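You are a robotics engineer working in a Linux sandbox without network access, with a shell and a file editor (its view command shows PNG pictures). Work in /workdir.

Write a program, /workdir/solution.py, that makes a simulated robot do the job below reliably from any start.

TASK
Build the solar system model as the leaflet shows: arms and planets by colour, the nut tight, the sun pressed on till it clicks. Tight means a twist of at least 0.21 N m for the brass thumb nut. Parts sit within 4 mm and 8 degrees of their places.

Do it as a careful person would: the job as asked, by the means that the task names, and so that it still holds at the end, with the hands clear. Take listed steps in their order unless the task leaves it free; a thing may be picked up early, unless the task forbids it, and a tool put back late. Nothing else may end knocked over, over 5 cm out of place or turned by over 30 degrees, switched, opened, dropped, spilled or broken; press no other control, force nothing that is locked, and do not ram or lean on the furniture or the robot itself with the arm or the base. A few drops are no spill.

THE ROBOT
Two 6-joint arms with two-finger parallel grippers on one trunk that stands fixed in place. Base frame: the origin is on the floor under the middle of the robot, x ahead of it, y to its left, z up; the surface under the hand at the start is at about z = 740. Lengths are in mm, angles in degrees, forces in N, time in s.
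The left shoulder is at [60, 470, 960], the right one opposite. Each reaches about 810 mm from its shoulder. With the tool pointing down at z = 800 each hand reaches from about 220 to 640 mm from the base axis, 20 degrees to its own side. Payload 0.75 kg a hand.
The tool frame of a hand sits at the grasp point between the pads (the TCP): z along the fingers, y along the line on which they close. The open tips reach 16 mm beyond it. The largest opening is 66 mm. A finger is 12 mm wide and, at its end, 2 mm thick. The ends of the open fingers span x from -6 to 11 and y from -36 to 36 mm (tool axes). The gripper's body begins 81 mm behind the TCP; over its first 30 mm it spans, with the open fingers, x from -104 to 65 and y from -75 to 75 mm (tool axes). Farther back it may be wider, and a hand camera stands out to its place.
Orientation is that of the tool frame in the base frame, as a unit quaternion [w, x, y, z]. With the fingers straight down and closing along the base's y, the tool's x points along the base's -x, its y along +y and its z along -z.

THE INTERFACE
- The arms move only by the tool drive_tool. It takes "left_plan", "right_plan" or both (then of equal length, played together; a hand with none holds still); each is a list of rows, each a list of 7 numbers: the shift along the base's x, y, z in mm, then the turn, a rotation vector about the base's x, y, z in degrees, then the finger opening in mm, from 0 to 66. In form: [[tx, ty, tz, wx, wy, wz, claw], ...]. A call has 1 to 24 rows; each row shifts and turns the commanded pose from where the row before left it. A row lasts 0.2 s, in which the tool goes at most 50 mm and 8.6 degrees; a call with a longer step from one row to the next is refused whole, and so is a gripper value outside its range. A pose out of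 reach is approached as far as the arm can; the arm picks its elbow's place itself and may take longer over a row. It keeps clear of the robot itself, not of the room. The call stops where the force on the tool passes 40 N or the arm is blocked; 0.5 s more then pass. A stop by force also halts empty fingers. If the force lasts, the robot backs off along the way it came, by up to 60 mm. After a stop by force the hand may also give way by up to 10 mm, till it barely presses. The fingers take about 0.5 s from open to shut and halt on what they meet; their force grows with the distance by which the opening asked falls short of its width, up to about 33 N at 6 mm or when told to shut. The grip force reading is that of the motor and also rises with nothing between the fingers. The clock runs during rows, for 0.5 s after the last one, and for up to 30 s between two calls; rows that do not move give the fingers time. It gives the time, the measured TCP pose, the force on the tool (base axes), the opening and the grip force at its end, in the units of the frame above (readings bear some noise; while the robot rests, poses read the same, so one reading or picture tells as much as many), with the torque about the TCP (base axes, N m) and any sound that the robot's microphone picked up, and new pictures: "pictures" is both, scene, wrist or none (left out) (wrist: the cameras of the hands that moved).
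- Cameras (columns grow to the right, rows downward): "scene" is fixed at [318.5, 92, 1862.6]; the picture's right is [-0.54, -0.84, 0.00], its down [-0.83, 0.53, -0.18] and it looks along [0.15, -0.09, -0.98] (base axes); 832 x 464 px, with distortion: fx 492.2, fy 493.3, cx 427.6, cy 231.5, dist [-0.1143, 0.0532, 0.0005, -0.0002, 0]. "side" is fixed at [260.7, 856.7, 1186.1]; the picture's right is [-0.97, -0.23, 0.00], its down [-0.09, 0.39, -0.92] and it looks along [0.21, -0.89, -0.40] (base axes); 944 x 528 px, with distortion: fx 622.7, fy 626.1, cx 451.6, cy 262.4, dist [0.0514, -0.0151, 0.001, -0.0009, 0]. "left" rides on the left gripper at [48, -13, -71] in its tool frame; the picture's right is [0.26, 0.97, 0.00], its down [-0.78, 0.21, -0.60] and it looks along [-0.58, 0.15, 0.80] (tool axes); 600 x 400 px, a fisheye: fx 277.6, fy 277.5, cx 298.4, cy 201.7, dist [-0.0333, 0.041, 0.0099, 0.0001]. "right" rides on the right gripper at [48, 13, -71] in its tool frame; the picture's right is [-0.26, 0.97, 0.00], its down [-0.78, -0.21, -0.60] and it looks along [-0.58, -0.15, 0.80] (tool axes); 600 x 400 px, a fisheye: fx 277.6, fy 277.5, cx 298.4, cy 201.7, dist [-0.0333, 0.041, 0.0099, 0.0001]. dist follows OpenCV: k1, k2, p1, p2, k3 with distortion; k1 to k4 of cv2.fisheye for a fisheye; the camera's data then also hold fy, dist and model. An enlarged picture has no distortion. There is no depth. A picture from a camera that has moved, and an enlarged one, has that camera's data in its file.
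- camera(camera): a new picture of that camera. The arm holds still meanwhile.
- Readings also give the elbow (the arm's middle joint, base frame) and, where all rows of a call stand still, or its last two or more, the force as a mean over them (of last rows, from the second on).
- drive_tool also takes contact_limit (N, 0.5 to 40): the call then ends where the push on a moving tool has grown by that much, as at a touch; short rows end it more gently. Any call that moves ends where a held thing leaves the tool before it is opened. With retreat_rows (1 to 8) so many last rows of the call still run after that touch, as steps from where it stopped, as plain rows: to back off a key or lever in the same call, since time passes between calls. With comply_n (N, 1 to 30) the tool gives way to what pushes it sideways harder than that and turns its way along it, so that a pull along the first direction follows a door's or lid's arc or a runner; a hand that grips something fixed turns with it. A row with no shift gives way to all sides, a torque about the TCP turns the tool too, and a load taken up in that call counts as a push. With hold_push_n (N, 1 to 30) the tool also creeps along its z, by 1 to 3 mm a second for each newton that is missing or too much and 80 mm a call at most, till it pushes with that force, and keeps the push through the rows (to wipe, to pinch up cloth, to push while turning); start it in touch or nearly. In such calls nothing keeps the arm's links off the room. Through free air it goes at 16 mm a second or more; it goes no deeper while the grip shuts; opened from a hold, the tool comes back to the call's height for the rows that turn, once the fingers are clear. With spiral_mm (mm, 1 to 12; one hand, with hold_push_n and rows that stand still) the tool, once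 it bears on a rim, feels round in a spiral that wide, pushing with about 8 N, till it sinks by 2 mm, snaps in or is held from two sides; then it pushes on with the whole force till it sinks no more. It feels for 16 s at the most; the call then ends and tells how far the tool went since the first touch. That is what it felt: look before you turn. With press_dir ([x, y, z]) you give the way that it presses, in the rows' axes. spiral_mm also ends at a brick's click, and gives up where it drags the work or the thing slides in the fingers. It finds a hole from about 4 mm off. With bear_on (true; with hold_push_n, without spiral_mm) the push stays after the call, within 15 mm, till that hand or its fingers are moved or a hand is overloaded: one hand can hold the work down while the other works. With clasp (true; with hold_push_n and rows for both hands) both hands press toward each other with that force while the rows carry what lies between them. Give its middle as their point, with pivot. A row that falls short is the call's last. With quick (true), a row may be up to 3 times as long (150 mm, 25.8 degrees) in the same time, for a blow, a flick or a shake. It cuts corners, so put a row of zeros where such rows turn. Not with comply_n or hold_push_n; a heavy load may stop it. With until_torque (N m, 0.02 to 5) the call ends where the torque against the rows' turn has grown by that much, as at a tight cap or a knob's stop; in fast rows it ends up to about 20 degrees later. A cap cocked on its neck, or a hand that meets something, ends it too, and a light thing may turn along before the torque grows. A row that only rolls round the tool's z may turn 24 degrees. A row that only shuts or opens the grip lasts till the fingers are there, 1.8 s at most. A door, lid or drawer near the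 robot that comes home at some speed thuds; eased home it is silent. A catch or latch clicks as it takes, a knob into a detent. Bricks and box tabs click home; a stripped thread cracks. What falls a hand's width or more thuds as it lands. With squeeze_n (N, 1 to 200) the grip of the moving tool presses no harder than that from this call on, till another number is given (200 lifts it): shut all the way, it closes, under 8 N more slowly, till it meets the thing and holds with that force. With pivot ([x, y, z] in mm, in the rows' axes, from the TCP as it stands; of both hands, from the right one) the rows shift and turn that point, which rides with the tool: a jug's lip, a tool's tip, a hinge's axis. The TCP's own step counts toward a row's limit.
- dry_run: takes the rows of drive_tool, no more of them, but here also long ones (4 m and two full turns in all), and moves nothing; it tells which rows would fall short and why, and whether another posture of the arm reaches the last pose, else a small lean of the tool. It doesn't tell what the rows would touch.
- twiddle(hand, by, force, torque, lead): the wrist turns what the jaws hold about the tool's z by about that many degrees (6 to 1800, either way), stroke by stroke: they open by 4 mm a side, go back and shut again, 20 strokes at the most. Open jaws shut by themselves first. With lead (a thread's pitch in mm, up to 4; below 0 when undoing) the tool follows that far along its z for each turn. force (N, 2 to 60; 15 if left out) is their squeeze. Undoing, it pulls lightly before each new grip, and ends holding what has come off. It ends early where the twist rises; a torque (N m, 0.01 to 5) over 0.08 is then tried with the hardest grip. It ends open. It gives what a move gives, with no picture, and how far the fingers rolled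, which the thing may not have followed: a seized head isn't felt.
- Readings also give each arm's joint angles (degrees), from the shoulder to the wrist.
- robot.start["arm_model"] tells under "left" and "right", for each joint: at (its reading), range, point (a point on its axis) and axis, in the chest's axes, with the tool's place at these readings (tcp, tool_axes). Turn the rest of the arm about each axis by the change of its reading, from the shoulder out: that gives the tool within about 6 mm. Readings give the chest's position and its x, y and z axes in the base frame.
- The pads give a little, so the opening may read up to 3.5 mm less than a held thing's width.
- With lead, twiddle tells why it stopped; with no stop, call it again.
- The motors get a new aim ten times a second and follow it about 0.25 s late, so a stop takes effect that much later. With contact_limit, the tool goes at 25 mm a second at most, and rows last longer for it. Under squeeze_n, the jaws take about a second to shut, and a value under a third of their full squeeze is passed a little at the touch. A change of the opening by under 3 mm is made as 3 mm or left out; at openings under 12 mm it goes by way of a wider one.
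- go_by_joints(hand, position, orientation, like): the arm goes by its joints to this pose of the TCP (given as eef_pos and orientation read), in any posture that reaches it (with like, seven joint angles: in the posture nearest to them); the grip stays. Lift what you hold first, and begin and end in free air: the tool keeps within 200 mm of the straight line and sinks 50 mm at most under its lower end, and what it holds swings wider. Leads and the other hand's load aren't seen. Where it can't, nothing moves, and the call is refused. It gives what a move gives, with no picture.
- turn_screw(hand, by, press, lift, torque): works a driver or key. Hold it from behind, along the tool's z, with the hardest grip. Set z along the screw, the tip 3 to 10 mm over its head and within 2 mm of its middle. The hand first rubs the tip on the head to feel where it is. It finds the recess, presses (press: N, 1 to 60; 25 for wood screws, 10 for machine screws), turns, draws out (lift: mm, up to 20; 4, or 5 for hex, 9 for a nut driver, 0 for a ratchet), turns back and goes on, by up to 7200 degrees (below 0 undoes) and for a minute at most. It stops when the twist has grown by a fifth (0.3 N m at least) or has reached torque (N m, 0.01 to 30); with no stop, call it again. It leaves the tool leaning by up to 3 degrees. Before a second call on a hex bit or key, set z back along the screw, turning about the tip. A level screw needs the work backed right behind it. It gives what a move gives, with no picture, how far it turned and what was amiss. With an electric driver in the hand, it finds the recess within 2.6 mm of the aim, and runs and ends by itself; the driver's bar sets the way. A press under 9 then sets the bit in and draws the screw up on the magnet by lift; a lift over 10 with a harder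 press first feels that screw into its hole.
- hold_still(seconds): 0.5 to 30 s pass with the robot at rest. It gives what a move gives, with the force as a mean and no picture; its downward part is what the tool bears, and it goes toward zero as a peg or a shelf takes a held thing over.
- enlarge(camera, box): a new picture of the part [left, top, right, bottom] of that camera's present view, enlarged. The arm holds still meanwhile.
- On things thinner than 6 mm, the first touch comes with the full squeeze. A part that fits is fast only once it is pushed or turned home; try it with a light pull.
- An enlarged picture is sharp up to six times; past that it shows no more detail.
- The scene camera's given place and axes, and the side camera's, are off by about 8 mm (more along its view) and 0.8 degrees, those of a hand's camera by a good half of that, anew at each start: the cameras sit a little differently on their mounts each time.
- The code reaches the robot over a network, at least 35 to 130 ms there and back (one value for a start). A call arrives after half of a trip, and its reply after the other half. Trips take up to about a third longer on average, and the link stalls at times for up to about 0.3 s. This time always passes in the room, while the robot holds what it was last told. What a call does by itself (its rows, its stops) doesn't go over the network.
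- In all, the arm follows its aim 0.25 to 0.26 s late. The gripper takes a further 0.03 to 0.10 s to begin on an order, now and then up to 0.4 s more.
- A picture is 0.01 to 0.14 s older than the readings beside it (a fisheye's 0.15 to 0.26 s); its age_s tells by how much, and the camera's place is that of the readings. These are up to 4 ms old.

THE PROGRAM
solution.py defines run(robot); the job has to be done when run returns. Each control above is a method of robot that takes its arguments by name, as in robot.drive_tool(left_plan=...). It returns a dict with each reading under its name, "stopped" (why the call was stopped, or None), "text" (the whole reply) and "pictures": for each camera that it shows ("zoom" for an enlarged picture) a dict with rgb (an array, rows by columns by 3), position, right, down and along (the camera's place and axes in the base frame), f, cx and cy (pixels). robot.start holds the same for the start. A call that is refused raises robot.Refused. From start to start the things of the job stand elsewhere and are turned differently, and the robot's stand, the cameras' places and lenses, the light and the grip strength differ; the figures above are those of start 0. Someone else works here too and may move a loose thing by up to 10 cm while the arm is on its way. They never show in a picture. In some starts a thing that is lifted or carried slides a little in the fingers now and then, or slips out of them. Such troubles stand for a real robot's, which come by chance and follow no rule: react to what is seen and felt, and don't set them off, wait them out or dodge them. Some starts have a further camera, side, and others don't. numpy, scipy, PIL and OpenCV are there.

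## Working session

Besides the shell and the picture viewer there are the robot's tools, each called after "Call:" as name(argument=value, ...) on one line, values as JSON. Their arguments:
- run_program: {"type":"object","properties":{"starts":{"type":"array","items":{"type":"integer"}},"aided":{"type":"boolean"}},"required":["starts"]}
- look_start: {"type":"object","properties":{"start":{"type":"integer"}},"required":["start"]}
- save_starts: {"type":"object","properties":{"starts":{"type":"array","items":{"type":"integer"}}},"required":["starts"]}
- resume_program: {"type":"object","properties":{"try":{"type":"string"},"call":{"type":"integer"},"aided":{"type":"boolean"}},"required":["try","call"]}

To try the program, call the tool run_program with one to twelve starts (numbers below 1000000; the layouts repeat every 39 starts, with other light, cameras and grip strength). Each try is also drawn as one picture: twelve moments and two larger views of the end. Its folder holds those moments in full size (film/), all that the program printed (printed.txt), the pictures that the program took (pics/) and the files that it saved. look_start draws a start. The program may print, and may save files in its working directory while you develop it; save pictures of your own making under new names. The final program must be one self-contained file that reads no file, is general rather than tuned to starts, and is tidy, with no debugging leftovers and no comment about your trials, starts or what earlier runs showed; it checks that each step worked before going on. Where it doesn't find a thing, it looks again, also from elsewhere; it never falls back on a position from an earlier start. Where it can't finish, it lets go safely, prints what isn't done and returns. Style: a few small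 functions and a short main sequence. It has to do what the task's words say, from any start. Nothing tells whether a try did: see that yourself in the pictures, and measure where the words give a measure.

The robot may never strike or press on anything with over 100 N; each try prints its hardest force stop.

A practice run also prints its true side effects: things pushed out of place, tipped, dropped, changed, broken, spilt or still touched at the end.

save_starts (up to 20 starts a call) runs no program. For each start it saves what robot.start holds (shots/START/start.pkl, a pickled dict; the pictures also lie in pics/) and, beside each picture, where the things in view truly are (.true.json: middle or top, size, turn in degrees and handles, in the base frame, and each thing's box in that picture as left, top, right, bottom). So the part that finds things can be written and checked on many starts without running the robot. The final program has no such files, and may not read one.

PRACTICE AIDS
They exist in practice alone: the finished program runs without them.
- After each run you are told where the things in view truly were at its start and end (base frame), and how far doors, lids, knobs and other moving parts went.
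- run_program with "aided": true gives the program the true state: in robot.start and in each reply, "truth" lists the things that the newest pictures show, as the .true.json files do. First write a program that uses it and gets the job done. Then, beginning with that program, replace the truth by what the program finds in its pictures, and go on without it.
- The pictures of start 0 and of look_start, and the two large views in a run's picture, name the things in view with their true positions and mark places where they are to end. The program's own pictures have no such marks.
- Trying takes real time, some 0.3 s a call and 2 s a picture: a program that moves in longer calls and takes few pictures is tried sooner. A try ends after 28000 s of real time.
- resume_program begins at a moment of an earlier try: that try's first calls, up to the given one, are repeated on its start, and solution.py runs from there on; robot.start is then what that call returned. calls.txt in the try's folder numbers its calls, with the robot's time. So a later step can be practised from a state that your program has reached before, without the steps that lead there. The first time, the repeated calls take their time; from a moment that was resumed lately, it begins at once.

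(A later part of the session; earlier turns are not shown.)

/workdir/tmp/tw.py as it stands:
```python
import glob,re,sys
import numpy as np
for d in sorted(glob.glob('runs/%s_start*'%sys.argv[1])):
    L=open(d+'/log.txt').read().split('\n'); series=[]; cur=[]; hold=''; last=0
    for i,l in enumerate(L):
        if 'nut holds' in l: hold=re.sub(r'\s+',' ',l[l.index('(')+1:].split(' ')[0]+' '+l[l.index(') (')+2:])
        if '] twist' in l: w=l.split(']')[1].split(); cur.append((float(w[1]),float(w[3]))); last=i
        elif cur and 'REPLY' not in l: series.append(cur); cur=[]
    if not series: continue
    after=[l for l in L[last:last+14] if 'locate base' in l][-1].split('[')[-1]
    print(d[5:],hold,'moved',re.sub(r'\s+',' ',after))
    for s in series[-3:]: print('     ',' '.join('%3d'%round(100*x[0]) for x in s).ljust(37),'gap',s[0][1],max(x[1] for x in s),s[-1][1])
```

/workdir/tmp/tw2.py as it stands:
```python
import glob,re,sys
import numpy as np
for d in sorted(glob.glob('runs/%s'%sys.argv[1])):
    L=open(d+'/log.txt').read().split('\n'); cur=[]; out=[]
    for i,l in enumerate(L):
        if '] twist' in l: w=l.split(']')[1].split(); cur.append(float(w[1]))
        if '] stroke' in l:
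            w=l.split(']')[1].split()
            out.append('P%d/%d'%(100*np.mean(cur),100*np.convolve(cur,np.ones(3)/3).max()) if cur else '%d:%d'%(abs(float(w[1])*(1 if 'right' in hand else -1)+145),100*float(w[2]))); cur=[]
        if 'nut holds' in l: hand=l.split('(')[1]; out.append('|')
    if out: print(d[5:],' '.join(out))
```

View /workdir/runs/047_start94/film.png

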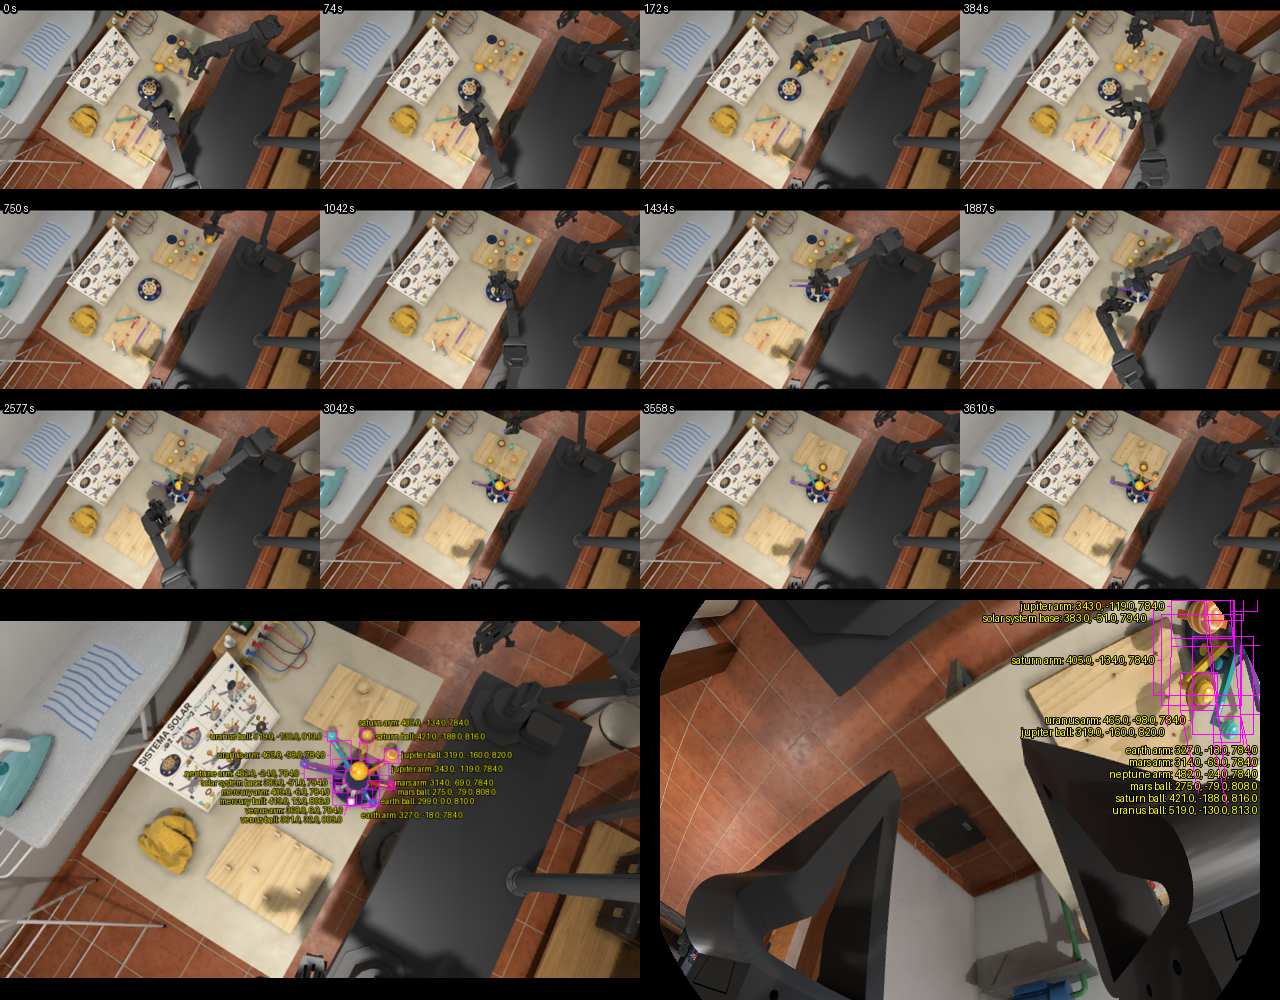

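Call:
run_program(starts=[133,104,77,79,120,82,83,84,88,90,128])

```text
start 133: the program ran to its end; ended at 3384 s after 1483 calls; force stops 0; side effects: none; picture: runs/049_start133/film.png
truly, at the start (base frame, mm): solar system base middle [555.0, 33.0, 794.0], turned -151.0 degrees; mercury arm middle [490.0, 463.0, 757.0], turned 163.0 degrees; venus arm middle [571.0, 463.0, 757.0], turned -42.0 degrees; earth arm middle [328.0, 257.0, 757.0], turned 116.0 degrees; mars arm middle [522.0, 271.0, 771.0], turned -92.0 degrees; jupiter arm middle [527.0, 412.0, 771.0], turned -92.0 degrees; saturn arm middle [346.0, 426.0, 757.0], turned -1.0 degrees; uranus arm middle [583.0, 282.0, 757.0], turned 41.0 degrees; neptune arm middle [446.0, 306.0, 771.0], turned -92.0 degrees; mercury ball middle [469.0, -257.0, 767.0], turned -147.0 degrees; venus ball middle [526.0, -288.0, 770.0], turned -40.0 degrees; earth ball middle [464.0, -318.0, 771.0], turned -91.0 degrees; mars ball middle [345.0, -124.0, 758.0], turned 128.0 degrees; jupiter ball middle [389.0, -293.0, 781.0], turned 170.0 degrees; saturn ball middle [526.0, -205.0, 777.0], turned 160.0 degrees; uranus ball middle [447.0, -371.0, 774.0], turned -150.0 degrees
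truly, at the end (base frame, mm): solar system base middle [359.0, -62.0, 794.0], turned -153.0 degrees; mercury arm middle [393.0, -24.0, 784.0], turned 48.0 degrees; venus arm middle [353.0, -4.0, 784.0], turned 96.0 degrees; earth arm middle [310.0, -19.0, 784.0], turned 138.0 degrees; mars arm middle [288.0, -68.0, 784.0], turned -174.0 degrees; jupiter arm middle [307.0, -122.0, 784.0], turned -131.0 degrees; saturn arm middle [366.0, -149.0, 784.0], turned -85.0 degrees; uranus arm middle [431.0, -124.0, 784.0], turned -41.0 degrees; neptune arm middle [461.0, -55.0, 784.0], turned 4.0 degrees; mercury ball middle [406.0, -8.0, 806.0], turned -108.0 degrees; venus ball middle [350.0, 23.0, 809.0], turned 88.0 degrees; earth ball middle [285.0, 3.0, 810.0], turned 71.0 degrees; mars ball middle [248.0, -72.0, 808.0], turned -20.0 degrees; jupiter ball middle [275.0, -158.0, 820.0], turned -81.0 degrees; saturn ball middle [370.0, -204.0, 816.0], turned -137.0 degrees; uranus ball middle [479.0, -165.0, 813.0], turned 132.0 degrees
The model is built.

start 104: the program ran to its end; ended at 3798 s after 1697 calls; force stops 1, the hardest at 40 N; side effects: none; picture: runs/049_start104/film.png
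truly, at the start (base frame, mm): solar system base middle [550.0, -1.0, 794.0], turned -106.0 degrees; mercury arm middle [433.0, 475.0, 758.0], turned -35.0 degrees; venus arm middle [649.0, 486.0, 746.0], turned 168.0 degrees; earth arm middle [374.0, 266.0, 757.0], turned -125.0 degrees; mars arm middle [524.0, 282.0, 757.0], turned -10.0 degrees; jupiter arm middle [481.0, 524.0, 746.0], turned 10.0 degrees; saturn arm middle [328.0, 462.0, 757.0], turned 58.0 degrees; uranus arm middle [642.0, 293.0, 758.0], turned -176.0 degrees; neptune arm middle [411.0, 252.0, 757.0], turned 79.0 degrees; mercury ball middle [508.0, -212.0, 767.0], turned 76.0 degrees; venus ball middle [531.0, -276.0, 770.0], turned -43.0 degrees; earth ball middle [607.0, -262.0, 771.0], turned -174.0 degrees; mars ball middle [383.0, -67.0, 758.0], turned -27.0 degrees; jupiter ball middle [394.0, -270.0, 781.0], turned 76.0 degrees; saturn ball middle [352.0, -123.0, 766.0], turned -170.0 degrees; uranus ball middle [479.0, -269.0, 774.0], turned -143.0 degrees
truly, at the end (base frame, mm): solar system base middle [349.0, -62.0, 794.0], turned -113.0 degrees; mercury arm middle [349.0, -10.0, 784.0], turned 90.0 degrees; venus arm middle [308.0, -20.0, 784.0], turned 134.0 degrees; earth arm middle [284.0, -60.0, 784.0], turned 178.0 degrees; mars arm middle [298.0, -111.0, 784.0], turned -136.0 degrees; jupiter arm middle [349.0, -140.0, 784.0], turned -89.0 degrees; saturn arm middle [410.0, -123.0, 784.0], turned -44.0 degrees; uranus arm middle [443.0, -62.0, 784.0], turned 0.0 degrees; neptune arm middle [422.0, 10.0, 784.0], turned 45.0 degrees; mercury ball middle [349.0, 11.0, 806.0], turned -82.0 degrees; venus ball middle [289.0, 0.0, 809.0], turned -69.0 degrees; earth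 ball middle [251.0, -59.0, 810.0], turned 150.0 degrees; mars ball middle [269.0, -139.0, 808.0], turned 125.0 degrees; jupiter ball middle [350.0, -188.0, 820.0], turned 166.0 degrees; saturn ball middle [451.0, -161.0, 816.0], turned -11.0 degrees; uranus ball middle [507.0, -62.0, 814.0], turned 74.0 degrees
The model is built.

start 77: the program ran to its end; ended at 3112 s after 1449 calls; force stops 0; side effects: none; picture: runs/049_start77/film.png
truly, at the start (base frame, mm): solar system base middle [499.0, -37.0, 794.0], turned 53.0 degrees; mercury arm middle [418.0, 393.0, 757.0], turned 55.0 degrees; venus arm middle [580.0, 414.0, 757.0], turned -37.0 degrees; earth arm middle [356.0, 235.0, 757.0], turned 133.0 degrees; mars arm middle [481.0, 217.0, 771.0], turned 36.0 degrees; jupiter arm middle [437.0, 437.0, 757.0], turned 135.0 degrees; saturn arm middle [345.0, 419.0, 757.0], turned -130.0 degrees; uranus arm middle [554.0, 331.0, 757.0], turned -175.0 degrees; neptune arm middle [398.0, 282.0, 771.0], turned -87.0 degrees; mercury ball middle [386.0, -295.0, 767.0], turned 63.0 degrees; venus ball middle [444.0, -309.0, 770.0], turned 88.0 degrees; earth ball middle [483.0, -312.0, 771.0], turned 179.0 degrees; mars ball middle [286.0, -112.0, 758.0], turned 59.0 degrees; jupiter ball middle [328.0, -332.0, 781.0], turned 110.0 degrees; saturn ball middle [326.0, -186.0, 766.0], turned -161.0 degrees; uranus ball middle [406.0, -416.0, 774.0], turned -150.0 degrees
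truly, at the end (base frame, mm): solar system base middle [386.0, -11.0, 794.0], turned 43.0 degrees; mercury arm middle [364.0, -58.0, 784.0], turned -115.0 degrees; venus arm middle [406.0, -66.0, 784.0], turned -70.0 degrees; earth arm middle [445.0, -38.0, 784.0], turned -26.0 degrees; mars arm middle [453.0, 12.0, 784.0], turned 18.0 degrees; jupiter arm middle [418.0, 60.0, 784.0], turned 66.0 degrees; saturn arm middle [356.0, 70.0, 784.0], turned 110.0 degrees; uranus arm middle [300.0, 29.0, 784.0], turned 155.0 degrees; neptune arm middle [290.0, -47.0, 784.0], turned -160.0 degrees; mercury ball middle [356.0, -77.0, 806.0], turned -17.0 degrees; venus ball middle [416.0, -91.0, 809.0], turned -104.0 degrees; earth ball middle [475.0, -53.0, 810.0], turned -55.0 degrees; mars ball middle [491.0, 25.0, 808.0], turned 89.0 degrees; jupiter ball middle [438.0, 104.0, 820.0], turned 43.0 degrees; saturn ball middle [336.0, 122.0, 816.0], turned 90.0 degrees; uranus ball middle [242.0, 55.0, 813.0], turned 104.0 degrees
The model is built.

start 79: the program ran to its end; ended at 3167 s after 1460 calls; force stops 0; side effects: none; picture: runs/049_start79/film.png
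truly, at the start (base frame, mm): solar system base middle [484.0, -44.0, 794.0], turned 76.0 degrees; mercury arm middle [467.0, 373.0, 758.0], turned -109.0 degrees; venus arm middle [657.0, 311.0, 758.0], turned -124.0 degrees; earth arm middle [407.0, 96.0, 746.0], turned -169.0 degrees; mars arm middle [555.0, 289.0, 757.0], turned -12.0 degrees; jupiter arm middle [563.0, 353.0, 757.0], turned 124.0 degrees; saturn arm middle [362.0, 378.0, 758.0], turned -93.0 degrees; uranus arm middle [611.0, 212.0, 771.0], turned -87.0 degrees; neptune arm middle [367.0, 223.0, 757.0], turned 2.0 degrees; mercury ball middle [357.0, -335.0, 767.0], turned -134.0 degrees; venus ball middle [546.0, -379.0, 770.0], turned 103.0 degrees; earth ball middle [600.0, -375.0, 771.0], turned 61.0 degrees; mars ball middle [343.0, -259.0, 769.0], turned 155.0 degrees; jupiter ball middle [352.0, -397.0, 781.0], turned 167.0 degrees; saturn ball middle [434.0, -221.0, 766.0], turned 27.0 degrees; uranus ball middle [499.0, -398.0, 774.0], turned 169.0 degrees
truly, at the end (base frame, mm): solar system base middle [376.0, -97.0, 794.0], turned 84.0 degrees; mercury arm middle [391.0, -147.0, 784.0], turned -73.0 degrees; venus arm middle [428.0, -124.0, 784.0], turned -28.0 degrees; earth arm middle [438.0, -78.0, 784.0], turned 18.0 degrees; mars arm middle [410.0, -34.0, 784.0], turned 62.0 degrees; jupiter arm middle [354.0, -21.0, 784.0], turned 107.0 degrees; saturn arm middle [300.0, -55.0, 784.0], turned 150.0 degrees; uranus arm middle [285.0, -125.0, 784.0], turned -163.0 degrees; neptune arm middle [328.0, -187.0, 784.0], turned -118.0 degrees; mercury ball middle [397.0, -166.0, 806.0], turned 140.0 degrees; venus ball middle [451.0, -137.0, 809.0], turned 27.0 degrees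; earth ball middle [470.0, -68.0, 810.0], turned 101.0 degrees; mars ball middle [428.0, 1.0, 808.0], turned 53.0 degrees; jupiter ball middle [340.0, 24.0, 820.0], turned -13.0 degrees; saturn ball middle [252.0, -27.0, 816.0], turned 89.0 degrees; uranus ball middle [225.0, -144.0, 813.0], turned -41.0 degrees
The model is built.

start 120: the program ran to its end; ended at 3656 s after 1644 calls; force stops 0; side effects: none; picture: runs/049_start120/film.png
truly, at the start (base frame, mm): solar system base middle [402.0, 4.0, 794.0], turned -15.0 degrees; mercury arm middle [431.0, 462.0, 758.0], turned -15.0 degrees; venus arm middle [601.0, 437.0, 771.0], turned -83.0 degrees; earth arm middle [357.0, 249.0, 757.0], turned 98.0 degrees; mars arm middle [545.0, 268.0, 771.0], turned -83.0 degrees; jupiter arm middle [521.0, 401.0, 757.0], turned 62.0 degrees; saturn arm middle [330.0, 432.0, 757.0], turned -110.0 degrees; uranus arm middle [618.0, 301.0, 771.0], turned -83.0 degrees; neptune arm middle [418.0, 304.0, 757.0], turned 2.0 degrees; mercury ball middle [473.0, -310.0, 767.0], turned 118.0 degrees; venus ball middle [491.0, -263.0, 770.0], turned 3.0 degrees; earth ball middle [605.0, -288.0, 771.0], turned 10.0 degrees; mars ball middle [416.0, -132.0, 758.0], turned -62.0 degrees; jupiter ball middle [365.0, -268.0, 781.0], turned -77.0 degrees; saturn ball middle [544.0, -94.0, 766.0], turned 10.0 degrees; uranus ball middle [447.0, -371.0, 774.0], turned -150.0 degrees
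truly, at the end (base frame, mm): solar system base middle [375.0, -20.0, 794.0], turned -20.0 degrees; mercury arm middle [323.0, -22.0, 784.0], turned -175.0 degrees; venus arm middle [335.0, -62.0, 784.0], turned -134.0 degrees; earth arm middle [377.0, -84.0, 784.0], turned -88.0 degrees; mars arm middle [427.0, -68.0, 784.0], turned -43.0 degrees; jupiter arm middle [453.0, -17.0, 784.0], turned 2.0 degrees; saturn arm middle [435.0, 43.0, 784.0], turned 46.0 degrees; uranus arm middle [371.0, 75.0, 784.0], turned 92.0 degrees; neptune arm middle [300.0, 50.0, 784.0], turned 137.0 degrees; mercury ball middle [303.0, -24.0, 806.0], turned 49.0 degrees; venus ball middle [316.0, -81.0, 809.0], turned 71.0 degrees; earth ball middle [379.0, -118.0, 810.0], turned 136.0 degrees; mars ball middle [456.0, -95.0, 808.0], turned 36.0 degrees; jupiter ball middle [501.0, -15.0, 820.0], turned 145.0 degrees; saturn ball middle [473.0, 84.0, 816.0], turned -141.0 degrees; uranus ball middle [369.0, 138.0, 813.0], turned 20.0 degrees
The model is built.

start 82: the program ran to its end; ended at 1898 s after 864 calls; force stops 1, the hardest at 40 N; side effects: solar saturn arm is still touched; picture: runs/049_start82/film.png
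truly, at the start (base frame, mm): solar system base middle [567.0, -36.0, 794.0], turned 171.0 degrees; mercury arm middle [483.0, 334.0, 757.0], turned -45.0 degrees; venus arm middle [562.0, 301.0, 757.0], turned 89.0 degrees; earth arm middle [324.0, 231.0, 758.0], turned 10.0 degrees; mars arm middle [529.0, 176.0, 771.0], turned -90.0 degrees; jupiter arm middle [529.0, 316.0, 771.0], turned -90.0 degrees; saturn arm middle [361.0, 386.0, 756.0], turned -99.0 degrees; uranus arm middle [654.0, 208.0, 758.0], turned -150.0 degrees; neptune arm middle [427.0, 119.0, 757.0], turned 87.0 degrees; mercury ball middle [615.0, -326.0, 767.0], turned -114.0 degrees; venus ball middle [500.0, -358.0, 770.0], turned -28.0 degrees; earth ball middle [430.0, -391.0, 771.0], turned 107.0 degrees; mars ball middle [351.0, -122.0, 758.0], turned -141.0 degrees; jupiter ball middle [363.0, -388.0, 781.0], turned 113.0 degrees; saturn ball middle [357.0, -189.0, 766.0], turned -48.0 degrees; uranus ball middle [446.0, -467.0, 774.0], turned -147.0 degrees
truly, at the end (base frame, mm): solar system base middle [367.0, -80.0, 794.0], turned 166.0 degrees; mercury arm middle [419.0, -72.0, 784.0], turned 8.0 degrees; venus arm middle [402.0, -33.0, 783.0], turned 53.0 degrees; earth arm middle [358.0, -15.0, 783.0], turned 98.0 degrees; mars arm middle [310.0, -36.0, 783.0], turned 143.0 degrees; jupiter arm middle [529.0, 316.0, 771.0], turned -90.0 degrees; saturn arm middle [263.0, 497.0, 1072.0], turned -159.0 degrees; uranus arm middle [381.0, -174.0, 781.0], turned -82.0 degrees; neptune arm middle [449.0, -142.0, 781.0], turned -37.0 degrees; mercury ball middle [615.0, -326.0, 767.0], turned -114.0 degrees; venus ball middle [500.0, -358.0, 770.0], turned -28.0 degrees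; earth ball middle [430.0, -391.0, 771.0], turned 107.0 degrees; mars ball middle [565.0, -373.0, 769.0], turned 160.0 degrees; jupiter ball middle [363.0, -388.0, 781.0], turned 113.0 degrees; saturn ball middle [417.0, -323.0, 777.0], turned -98.0 degrees; uranus ball middle [446.0, -467.0, 774.0], turned -147.0 degrees
The model is not finished, because there is no place to lay the saturn arm down.
Not fitted: mercury, venus, earth, mars, jupiter arm, jupiter, saturn arm, saturn, uranus, neptune, sun, clamp disc, nut, ring
Not made fast: sun, nut

start 83: the program ran to its end; ended at 3577 s after 1691 calls; force stops 1, the hardest at 40 N; side effects: none; picture: runs/049_start83/film.png
truly, at the start (base frame, mm): solar system base middle [532.0, 4.0, 794.0], turned -52.0 degrees; mercury arm middle [468.0, 459.0, 757.0], turned -74.0 degrees; venus arm middle [569.0, 402.0, 757.0], turned 137.0 degrees; earth arm middle [372.0, 265.0, 771.0], turned -90.0 degrees; mars arm middle [507.0, 330.0, 757.0], turned -67.0 degrees; jupiter arm middle [532.0, 476.0, 757.0], turned -86.0 degrees; saturn arm middle [317.0, 452.0, 756.0], turned 41.0 degrees; uranus arm middle [636.0, 250.0, 757.0], turned 80.0 degrees; neptune arm middle [449.0, 303.0, 771.0], turned -90.0 degrees; mercury ball middle [490.0, -284.0, 767.0], turned 160.0 degrees; venus ball middle [498.0, -236.0, 770.0], turned 8.0 degrees; earth ball middle [559.0, -235.0, 771.0], turned 173.0 degrees; mars ball middle [453.0, -190.0, 769.0], turned 45.0 degrees; jupiter ball middle [368.0, -288.0, 781.0], turned 110.0 degrees; saturn ball middle [352.0, -68.0, 766.0], turned 84.0 degrees; uranus ball middle [591.0, -291.0, 774.0], turned -170.0 degrees
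truly, at the end (base frame, mm): solar system base middle [391.0, -56.0, 794.0], turned -16.0 degrees; mercury arm middle [339.0, -61.0, 784.0], turned -175.0 degrees; venus arm middle [355.0, -101.0, 784.0], turned -129.0 degrees; earth arm middle [399.0, -120.0, 784.0], turned -82.0 degrees; mars arm middle [447.0, -99.0, 784.0], turned -37.0 degrees; jupiter arm middle [469.0, -46.0, 784.0], turned 7.0 degrees; saturn arm middle [444.0, 13.0, 784.0], turned 53.0 degrees; uranus arm middle [379.0, 38.0, 784.0], turned 98.0 degrees; neptune arm middle [311.0, 9.0, 784.0], turned 141.0 degrees; mercury ball middle [319.0, -63.0, 806.0], turned 133.0 degrees; venus ball middle [338.0, -122.0, 809.0], turned -95.0 degrees; earth ball middle [404.0, -153.0, 810.0], turned -127.0 degrees; mars ball middle [479.0, -124.0, 808.0], turned 83.0 degrees; jupiter ball middle [516.0, -41.0, 820.0], turned -171.0 degrees; saturn ball middle [477.0, 57.0, 816.0], turned -35.0 degrees; uranus ball middle [370.0, 101.0, 813.0], turned -127.0 degrees
The model is built.

start 84: the program ran to its end; ended at 3812 s after 1823 calls; force stops 0; side effects: none; picture: runs/049_start84/film.png
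truly, at the start (base frame, mm): solar system base middle [471.0, -76.0, 794.0], turned -21.0 degrees; mercury arm middle [400.0, 295.0, 765.0], turned -93.0 degrees; venus arm middle [646.0, 273.0, 757.0], turned 134.0 degrees; earth arm middle [359.0, 115.0, 753.0], turned 139.0 degrees; mars arm middle [492.0, 231.0, 757.0], turned -14.0 degrees; jupiter arm middle [532.0, 368.0, 758.0], turned -115.0 degrees; saturn arm middle [322.0, 340.0, 758.0], turned -105.0 degrees; uranus arm middle [605.0, 195.0, 771.0], turned -94.0 degrees; neptune arm middle [462.0, 305.0, 757.0], turned -3.0 degrees; mercury ball middle [422.0, -416.0, 767.0], turned -83.0 degrees; venus ball middle [561.0, -373.0, 770.0], turned -7.0 degrees; earth ball middle [451.0, -336.0, 771.0], turned -129.0 degrees; mars ball middle [358.0, -236.0, 758.0], turned 42.0 degrees; jupiter ball middle [377.0, -369.0, 781.0], turned 90.0 degrees; saturn ball middle [515.0, -292.0, 777.0], turned 6.0 degrees; uranus ball middle [447.0, -471.0, 774.0], turned -150.0 degrees
truly, at the end (base frame, mm): solar system base middle [371.0, -68.0, 794.0], turned -38.0 degrees; mercury arm middle [321.0, -53.0, 784.0], turned 163.0 degrees; venus arm middle [321.0, -96.0, 784.0], turned -151.0 degrees; earth arm middle [353.0, -130.0, 784.0], turned -107.0 degrees; mars arm middle [406.0, -130.0, 784.0], turned -60.0 degrees; jupiter arm middle [447.0, -88.0, 784.0], turned -15.0 degrees; saturn arm middle [447.0, -26.0, 784.0], turned 29.0 degrees; uranus arm middle [396.0, 23.0, 784.0], turned 75.0 degrees; neptune arm middle [321.0, 22.0, 784.0], turned 119.0 degrees; mercury ball middle [302.0, -47.0, 806.0], turned 1.0 degrees; venus ball middle [297.0, -109.0, 809.0], turned -119.0 degrees; earth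 ball middle [343.0, -162.0, 810.0], turned -62.0 degrees; mars ball middle [426.0, -165.0, 808.0], turned -143.0 degrees; jupiter ball middle [493.0, -100.0, 820.0], turned 18.0 degrees; saturn ball middle [496.0, 1.0, 816.0], turned 106.0 degrees; uranus ball middle [413.0, 85.0, 813.0], turned 155.0 degrees
The model is built.

start 88: the program ran to its end; ended at 3546 s after 1585 calls; force stops 1, the hardest at 40 N; side effects: solar ring on the floor; picture: runs/049_start88/film.png
truly, at the start (base frame, mm): solar system base middle [563.0, 37.0, 794.0], turned 178.0 degrees; mercury arm middle [418.0, 382.0, 757.0], turned 96.0 degrees; venus arm middle [625.0, 451.0, 757.0], turned 138.0 degrees; earth arm middle [325.0, 339.0, 757.0], turned -92.0 degrees; mars arm middle [541.0, 253.0, 757.0], turned -49.0 degrees; jupiter arm middle [475.0, 429.0, 761.0], turned 124.0 degrees; saturn arm middle [333.0, 423.0, 758.0], turned -51.0 degrees; uranus arm middle [589.0, 320.0, 757.0], turned 74.0 degrees; neptune arm middle [487.0, 280.0, 757.0], turned -82.0 degrees; mercury ball middle [417.0, -236.0, 767.0], turned 172.0 degrees; venus ball middle [486.0, -254.0, 770.0], turned 25.0 degrees; earth ball middle [566.0, -246.0, 771.0], turned 45.0 degrees; mars ball middle [397.0, -162.0, 769.0], turned -176.0 degrees; jupiter ball middle [362.0, -268.0, 781.0], turned 106.0 degrees; saturn ball middle [509.0, -157.0, 777.0], turned 64.0 degrees; uranus ball middle [448.0, -319.0, 774.0], turned 178.0 degrees
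truly, at the end (base frame, mm): solar system base middle [355.0, -53.0, 794.0], turned 168.0 degrees; mercury arm middle [405.0, -43.0, 784.0], turned 13.0 degrees; venus arm middle [388.0, -5.0, 784.0], turned 55.0 degrees; earth arm middle [342.0, 11.0, 784.0], turned 101.0 degrees; mars arm middle [296.0, -13.0, 784.0], turned 145.0 degrees; jupiter arm middle [277.0, -68.0, 784.0], turned -169.0 degrees; saturn arm middle [305.0, -124.0, 784.0], turned -125.0 degrees; uranus arm middle [373.0, -146.0, 784.0], turned -79.0 degrees; neptune arm middle [439.0, -111.0, 784.0], turned -34.0 degrees; mercury ball middle [425.0, -38.0, 806.0], turned 155.0 degrees; venus ball middle [403.0, 17.0, 809.0], turned 111.0 degrees; earth ball middle [336.0, 43.0, 810.0], turned 92.0 degrees; mars ball middle [263.0, 10.0, 808.0], turned -142.0 degrees; jupiter ball middle [231.0, -76.0, 820.0], turned 12.0 degrees; saturn ball middle [274.0, -170.0, 816.0], turned -160.0 degrees; uranus ball middle [385.0, -208.0, 813.0], turned 157.0 degrees
The model is not finished, because the ring is nowhere to be seen.
Not fitted: ring
Not made fast: nothing

start 90: the program ran to its end; ended at 3218 s after 1481 calls; force stops 0; side effects: none; picture: runs/049_start90/film.png
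truly, at the start (base frame, mm): solar system base middle [549.0, -108.0, 794.0], turned 96.0 degrees; mercury arm middle [436.0, 335.0, 757.0], turned 58.0 degrees; venus arm middle [647.0, 334.0, 757.0], turned -166.0 degrees; earth arm middle [416.0, 147.0, 757.0], turned -164.0 degrees; mars arm middle [532.0, 153.0, 771.0], turned -91.0 degrees; jupiter arm middle [535.0, 293.0, 771.0], turned -91.0 degrees; saturn arm middle [381.0, 288.0, 771.0], turned -91.0 degrees; uranus arm middle [593.0, 166.0, 757.0], turned 16.0 degrees; neptune arm middle [456.0, 186.0, 771.0], turned -91.0 degrees; mercury ball middle [440.0, -327.0, 767.0], turned 3.0 degrees; venus ball middle [487.0, -373.0, 770.0], turned -105.0 degrees; earth ball middle [433.0, -373.0, 771.0], turned 150.0 degrees; mars ball middle [415.0, -279.0, 769.0], turned -177.0 degrees; jupiter ball middle [371.0, -394.0, 781.0], turned -63.0 degrees; saturn ball middle [470.0, -271.0, 777.0], turned 47.0 degrees; uranus ball middle [431.0, -465.0, 774.0], turned -148.0 degrees
truly, at the end (base frame, mm): solar system base middle [397.0, -94.0, 794.0], turned 86.0 degrees; mercury arm middle [412.0, -144.0, 784.0], turned -74.0 degrees; venus arm middle [449.0, -120.0, 784.0], turned -26.0 degrees; earth arm middle [458.0, -74.0, 784.0], turned 19.0 degrees; mars arm middle [428.0, -30.0, 784.0], turned 64.0 degrees; jupiter arm middle [373.0, -19.0, 784.0], turned 108.0 degrees; saturn arm middle [320.0, -55.0, 784.0], turned 153.0 degrees; uranus arm middle [307.0, -123.0, 784.0], turned -163.0 degrees; neptune arm middle [351.0, -186.0, 784.0], turned -117.0 degrees; mercury ball middle [418.0, -163.0, 806.0], turned 54.0 degrees; venus ball middle [474.0, -132.0, 809.0], turned -122.0 degrees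; earth ball middle [490.0, -62.0, 810.0], turned -21.0 degrees; mars ball middle [445.0, 6.0, 808.0], turned -82.0 degrees; jupiter ball middle [358.0, 26.0, 820.0], turned 142.0 degrees; saturn ball middle [270.0, -30.0, 816.0], turned 48.0 degrees; uranus ball middle [246.0, -142.0, 813.0], turned -92.0 degrees
The model is built.

start 128: the program ran to its end; ended at 3495 s after 1612 calls; force stops 0; side effects: none; picture: runs/049_start128/film.png
truly, at the start (base frame, mm): solar system base middle [469.0, -48.0, 794.0], turned -105.0 degrees; mercury arm middle [470.0, 341.0, 771.0], turned 51.0 degrees; venus arm middle [649.0, 360.0, 757.0], turned 143.0 degrees; earth arm middle [385.0, 125.0, 754.0], turned 66.0 degrees; mars arm middle [532.0, 190.0, 771.0], turned -92.0 degrees; jupiter arm middle [537.0, 330.0, 771.0], turned -92.0 degrees; saturn arm middle [403.0, 334.0, 757.0], turned 156.0 degrees; uranus arm middle [658.0, 266.0, 758.0], turned 100.0 degrees; neptune arm middle [457.0, 224.0, 771.0], turned -92.0 degrees; mercury ball middle [354.0, -349.0, 767.0], turned -172.0 degrees; venus ball middle [547.0, -340.0, 770.0], turned 171.0 degrees; earth ball middle [624.0, -369.0, 771.0], turned 142.0 degrees; mars ball middle [368.0, -305.0, 769.0], turned 60.0 degrees; jupiter ball middle [369.0, -416.0, 781.0], turned -79.0 degrees; saturn ball middle [376.0, -247.0, 766.0], turned 102.0 degrees; uranus ball middle [439.0, -410.0, 774.0], turned 54.0 degrees
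truly, at the end (base frame, mm): solar system base middle [354.0, -59.0, 794.0], turned -115.0 degrees; mercury arm middle [357.0, -7.0, 784.0], turned 87.0 degrees; venus arm middle [316.0, -15.0, 784.0], turned 131.0 degrees; earth arm middle [290.0, -56.0, 784.0], turned 177.0 degrees; mars arm middle [302.0, -106.0, 784.0], turned -138.0 degrees; jupiter arm middle [351.0, -138.0, 784.0], turned -92.0 degrees; saturn arm middle [414.0, -122.0, 784.0], turned -47.0 degrees; uranus arm middle [449.0, -63.0, 784.0], turned -2.0 degrees; neptune arm middle [431.0, 10.0, 784.0], turned 42.0 degrees; mercury ball middle [358.0, 14.0, 806.0], turned -168.0 degrees; venus ball middle [298.0, 6.0, 809.0], turned 150.0 degrees; earth ball middle [257.0, -54.0, 810.0], turned -81.0 degrees; mars ball middle [272.0, -133.0, 808.0], turned 117.0 degrees; jupiter ball middle [350.0, -185.0, 820.0], turned -29.0 degrees; saturn ball middle [452.0, -163.0, 816.0], turned 140.0 degrees; uranus ball middle [513.0, -65.0, 813.0], turned -151.0 degrees
The model is built.
```

```bash
cd /workdir; for s in runs/049_start*; do echo "== ${s:5}"; grep -hE 'TROUBLE|passed its limit|thud|crack' $s/log.txt | cut -c1-130; done
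```

```text
== 049_start104
[377 c123 t317] REPLY drive_tool None heard: thud
[1092 c385 t912] REPLY drive_tool stopped in row 5 (left hand): the force on the tool passed its limit at 40 N (the readings are f
[1099 c386 t917] TROUBLE the base slipped out of the left hand
[4171 c1187 t2620] TROUBLE no hand can bring the sun to its place
== 049_start120
[832 c280 t691] TROUBLE the mars is no longer where it was
[3915 c1083 t2394] TROUBLE the sun has shifted in the fingers
== 049_start128
[2491 c811 t1825] TROUBLE the left hand missed the arm
== 049_start133
[3868 c1106 t2537] TROUBLE the left hand has no free way
== 049_start77
== 049_start79
== 049_start82
[906 c300 t766] TROUBLE the base slipped out of the right hand
[928 c315 t790] REPLY drive_tool stopped in row 4 (right hand): the force on the tool passed its limit at 40 N (the readings are f
[934 c316 t793] TROUBLE the base slipped out of the right hand
[1921 c690 t1501] TROUBLE the saturn arm has shifted in the fingers
[1991 c710 t1548] TROUBLE the saturn arm has shifted in the fingers
[2060 c732 t1598] TROUBLE the right hand missed the saturn arm
[2104 c743 t1626] TROUBLE there is no place to lay the saturn arm down
[2180 c766 t1676] TROUBLE the right hand missed the saturn arm
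[2268 c789 t1731] TROUBLE the right hand missed the saturn arm
[2306 c800 t1757] TROUBLE there is no place to lay the saturn arm down
[2375 c822 t1804] TROUBLE the right hand missed the saturn arm
[2453 c847 t1859] TROUBLE the right hand missed the saturn arm
[2490 c858 t1887] TROUBLE there is no place to lay the saturn arm down
== 049_start83
[972 c321 t800] REPLY drive_tool stopped in row 4 (left hand): the force on the tool passed its limit at 40 N (the readings are fr
[4692 c1349 t2937] TROUBLE the left hand has no free way
== 049_start84
[3795 c1114 t2356] TROUBLE the sun does not click home
[4571 c1292 t2801] TROUBLE the mercury arm is not where it was
== 049_start88
[937 c322 t792] REPLY drive_tool stopped in row 3 (left hand): the force on the tool passed its limit at 40 N (the readings are fr
[944 c323 t797] TROUBLE the base slipped out of the left hand
[5376 c1478 t3313] TROUBLE the saturn is not where it was
[5482 c1492 t3367] REPLY drive_tool stopped in row 14 (right hand): the held thing left the tool; the commanded pose is now the me
[5482 c1492 t3367] TROUBLE the ring slipped out of the right hand
[5489 c1493 t3372] REPLY drive_tool None heard: thud
== 049_start90
[737 c252 t611] TROUBLE the base slipped out of the right hand
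```

```bash
cd /workdir && python3 tmp/tw.py 049 | cut -c1-200; python3 tmp/tw2.py '049*' | cut -c1-200
```

```text
049_start104 right (left c2.8 p[142. 0. 5.] w12 z[-0.2 0. -1. ] lean11 o28) (-145, 275) moved -1.9 -1.1 0. 0. 0. -4. ]
        6   4  15  14  17  15  16  19  20  24  26  27  29  28  27  22  26  21  28 gap 28.5 29.0 29.0
        5  18  30  33                       gap 28.3 28.3 28.3
049_start120 right (left c2.8 p[126. 0. 5.] w12 z[-0.3 0. -1. ] lean17 o28) (-145, 275) moved -1.9 -3. 0. 0. 0. -4.3]
        9   8   3  11   7   4   6   1   7   7   5   4   6   4   7   7   8   8   7 gap 28.8 28.8 28.4
        6   9   9  15  11  18  20  18  21  26  28  22  21  30   3   5   4  22  14 gap 28.2 28.6 27.5
       28  34                               gap 28.6 28.6 28.6
049_start128 right (left c4.6 p[142. 0. 5.] w12 z[-0.2 0. -1. ] lean11 o28) (-145, 275) moved -2.1 -1. 0. 0. 0. -1.4]
        3   3   2   2   3   3   2   2   2   2   3   3  13   1   4  11   4  12   5 gap 28.4 28.4 28.3
       17  15  23  19  20  24  15   8  22  25  20  22 gap 28.7 28.8 27.8
       21  20  28  30  35                   gap 28.2 28.4 28.4
049_start133 right (left c5.9 p[53. 0. 5.] w12 z[-0.7 0. -0.7] lean48 o28) (-145, 275) moved -2. -1. 0. 0. 0. -5.8]
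       18  19  16  12  11  11  15  25  22  36 gap 29.0 29.0 28.3
049_start77 right (left c3.5 p[94. 0. 5.] w12 z[-0.6 0. -0.8] lean36 o28) (-145, 275) moved  3.2 -0.1 0. 0. 0. 0.2]
       14  13   9  17  20  27  31  35       gap 28.8 28.8 28.2
049_start79 right (left c4.2 p[79. 0. 5.] w12 z[-0.7 0. -0.7] lean42 o28) (-145, 275) moved -3.5 0. 0. 0. 0. -4.2]
       13   9   5   3   3  15  12  15  20  13  20  21  29  35 gap 28.3 28.3 28.3
049_start83 right (left c2.8 p[126. 0. 5.] w12 z[-0.3 0. -1. ] lean17 o28) (-145, 275) moved -2.3 -1.9 0. 0. 0. -3.6]
        4   4   5   3   9   7  14  18  18  17  19  23  22  27  28  32  35 gap 28.4 28.4 28.4
049_start84 right (left c2.6 p[126. 0. 5.] w12 z[-0.4 0. -0.9] lean24 o28) (-145, 275) moved -6.7 -2.2 0. 0. 0. -5.3]
        2   1   5   3   3   2   3   5   1   2   7  -1   2   4   2   3   4   5   6 gap 28.8 28.8 28.6
       10   9  22  15  14  12  21  25  25  23  25   7  -1   2   5  12 gap 28.1 28.3 26.4
       -6   1   4  12  15  11  29  30  42   gap 27.4 27.4 25.9
049_start88 right (left c5.3 p[66. 0. 5.] w12 z[-0.7 0. -0.7] lean47 o28) (-145, 275) moved -1.7 -3. 0. 0. 0. -3.3]
        3   9  16  17  19  21  21  24  22  22  30  25  32  29  31  27 gap 28.3 28.7 28.7
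       23  31  32  26  32  31  40           gap 28.3 28.3 28.3
049_start90 right (left c4.3 p[79. 0. 5.] w12 z[-0.7 0. -0.7] lean42 o28) (-145, 275) moved -1.1 -0.9 0. 0. 0. -0.6]
       13  16  17  20  13  17  14  13   8  12  20  20  46 gap 28.8 29.1 28.2
049_start104 | 273:8 274:13 275:8 273:9 276:2 273:9 274:3 273:27 7:-15
049_start120 | 273:7 276:7 275:10 274:9 275:15 275:4 274:9 230:-5 P6/7
049_start128 | | 273:8 274:11 275:13 274:11 277:8 275:9 274:19 60:-2 P4/8 P6/10 P4/9
049_start133 | 272:5 277:2 274:10 276:5 274:0 274:8 275:6 277:6 252:-18
049_start77 | 274:8 274:2 275:5 275:3 274:7 275:2 274:4 249:-19
049_start79 | 272:9 274:10 275:13 276:9 274:8 274:13 273:11 219:-18
049_start83 | 274:7 274:8 276:3 273:7 274:6 275:5 275:5 235:-4
049_start84 | 274:9 275:1 275:8 276:9 275:9 275:5 275:2 126:-6 P3/5
049_start88 | 274:4 274:9 276:3 275:4 276:4 276:-3 273:8 247:-15
049_start90 | 273:8 277:3 274:4 274:6 274:1 276:6 274:4 257:-15
```

```bash
cd /workdir && ls -l --time-style=full-iso solution.py runs/049_start*/log.txt | awk '{print $7,$9}' | cut -c1-8,19-; tail -qn1 runs/049_start*/log.txt | cut -c1-70; grep -n 'saturn arm' runs/049_start82/log.txt | head -3 | cut -c1-100; W=230 ./lv 049_start82 1420 1700
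```

```text
16:00:51 runs/049_start104/log.txt
15:58:33 runs/049_start120/log.txt
15:56:09 runs/049_start128/log.txt
15:46:22 runs/049_start133/log.txt
15:41:19 runs/049_start77/log.txt
15:44:29 runs/049_start79/log.txt
14:58:20 runs/049_start82/log.txt
15:53:04 runs/049_start83/log.txt
16:01:19 runs/049_start84/log.txt
15:51:20 runs/049_start88/log.txt
15:40:46 runs/049_start90/log.txt
14:15:46 solution.py
[6229 c1697 t3798] END cpu 794.22 rss 284
[6095 c1644 t3654] END cpu 751.94 rss 297
[5971 c1612 t3494] END cpu 635.33 rss 287
[5385 c1483 t3384] END cpu 654.01 rss 287
[5086 c1449 t3111] END cpu 653.20 rss 276
[5246 c1460 t3166] END cpu 703.87 rss 286
[2504 c864 t1898] END cpu 228.12 rss 272
[5811 c1691 t3575] END cpu 643.32 rss 281
[6302 c1823 t3812] END cpu 710.73 rss 284
[5705 c1585 t3546] END cpu 705.26 rss 285
[5070 c1481 t3217] END cpu 652.35 rss 292
69:[288 c88 t222] picked out saturn arm 0.40 0.40 [363.9 383.1 768.2] 168
178:[712 c222 t595] locate saturn arm 2 0.45 [362.2 381.4 754.2] 91 14.23
466:[1873 c673 t1461] locate saturn arm 2 0.39 [362.1 381.5 754.2] 91 0.10
1431 pic 165 right
1431 pic 166 left
1431 support 0.66 [0 -0.2 -0.8 -0.1 -0.2 -0.1]
1431 measure 0.52 [0.6 1.4 -0.5 0.5 -0.5 -0.3] [0.2 0.9 30.3] 1
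1431 leeway 3.93
1435 hover 0.74 [-0.3 -0.5 2.8]
1436 entry [0.1 -0.4 -6.7]
1438 pushed [0.6 0 0 ]
1438 pic 167 right
1438 pic 168 left
1438 support 0.58 [-0.4 -0.1 -0.6 -0.1 -0.2 0 ]
1438 measure 0.29 [-0.3 -0.2 0.4 0.2 -1.7 0.2] [1.1 -0.1 0.3] 1
1438 let go []
1445 pic 169 left
1445 pic 170 right
1445 support 0.65 [0 0.3 -0.4 0 -0.2 0.1]
1445 CHECK uranus arm 0.65 [0.5 -0.7 0.8 3.4 -1.3 -0.1]
1445 STATE uranus_arm
1455 pic 171 left
1461 pic 172 left
1461 locate saturn arm 2 0.39 [362.1 381.5 754.2] 91 0.10
1461 PLAN saturn arm 518 6.07 (left c1.3 p[99 0 5.] w10.0 z[0.1 -1 0 ] lean13 o28.0) (right c2.0 p[8 0 5.] w12.0 z[0 0 -1.] lean0 o22.0)
1475 pic 173 left
1475 last look 0.63 [-0.1 0 0.1 0 0 0 ]
1477 close in [-0.3 0.6 -0.2 -0.2 0.1 0.1]
1479 gap 9.00 10.00 [-0.3 1.3 0.1 0.2 0.3 0.3]
1482 STATE saturn_arm_picked
1482 ONWARD 4.76 (right c2.0 p[8 0 5.] w12.0 z[0 0 -1.] lean0 o22.0)
1501 pic 174 right
1501 pic 175 left
1501 handover look [68.1 65.8 11.8 -72.8 146.1 -57.5]
1501 TROUBLE the saturn arm has shifted in the fingers
1527 pic 176 right
1527 locate base 0.63 [-0.4 0.6 0 0 0 0.1]
1527 ONWARD 5.69 (right c2.2 p[23 0 5.] w12.0 z[-0.2 0 -1 ] lean8 o22.0)
1548 pic 177 right
1548 pic 178 left
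1548 handover look [-75.2 -22.2 -26 -107.4 119.2 -65.5]
1548 TROUBLE the saturn arm has shifted in the fingers
1575 pic 179 right
1575 locate base 0.62 [0.1 -0.5 0 0 0 0 ]
1575 ONWARD 4.76 (right c2.0 p[8 0 5.] w12.0 z[0 0 -1.] lean0 o22.0)
1592 pic 180 right
1592 pic 181 left
1592 handover look [-2 -3.3 -0.3 -1.1 -1.8 4.4]
1595 close in [-1 0.4 0.5 0.2 0.1 0.1]
1596 gap 0.00 12.00 [0.4 -0.8 0.4 -0.1 0.3 0.3]
1598 TROUBLE the right hand missed the saturn arm
1626 pic 182 right
1626 locate base 0.61 [-0.4 0 0 0 0 0 ]
1626 TROUBLE there is no place to lay the saturn arm down
1643 pic 183 right
1643 locate base 0.64 [0.3 0 0 0 0 0 ]
1643 ONWARD 4.86 (right c2.1 p[8 0 5.] w12.0 z[0 0 -1.] lean0 o22.0)
1668 pic 184 right
1668 pic 185 left
1668 handover look [1.7 -2.5 0.3 1.1 -0.3 1.9]
1671 close in [-1.7 0.8 -1.5 -0.1 0.1 0 ]
1674 gap 0.00 12.00 [-0.2 0.1 2.1 0.1 0.6 -0.2]
1676 TROUBLE the right hand missed the saturn arm
```

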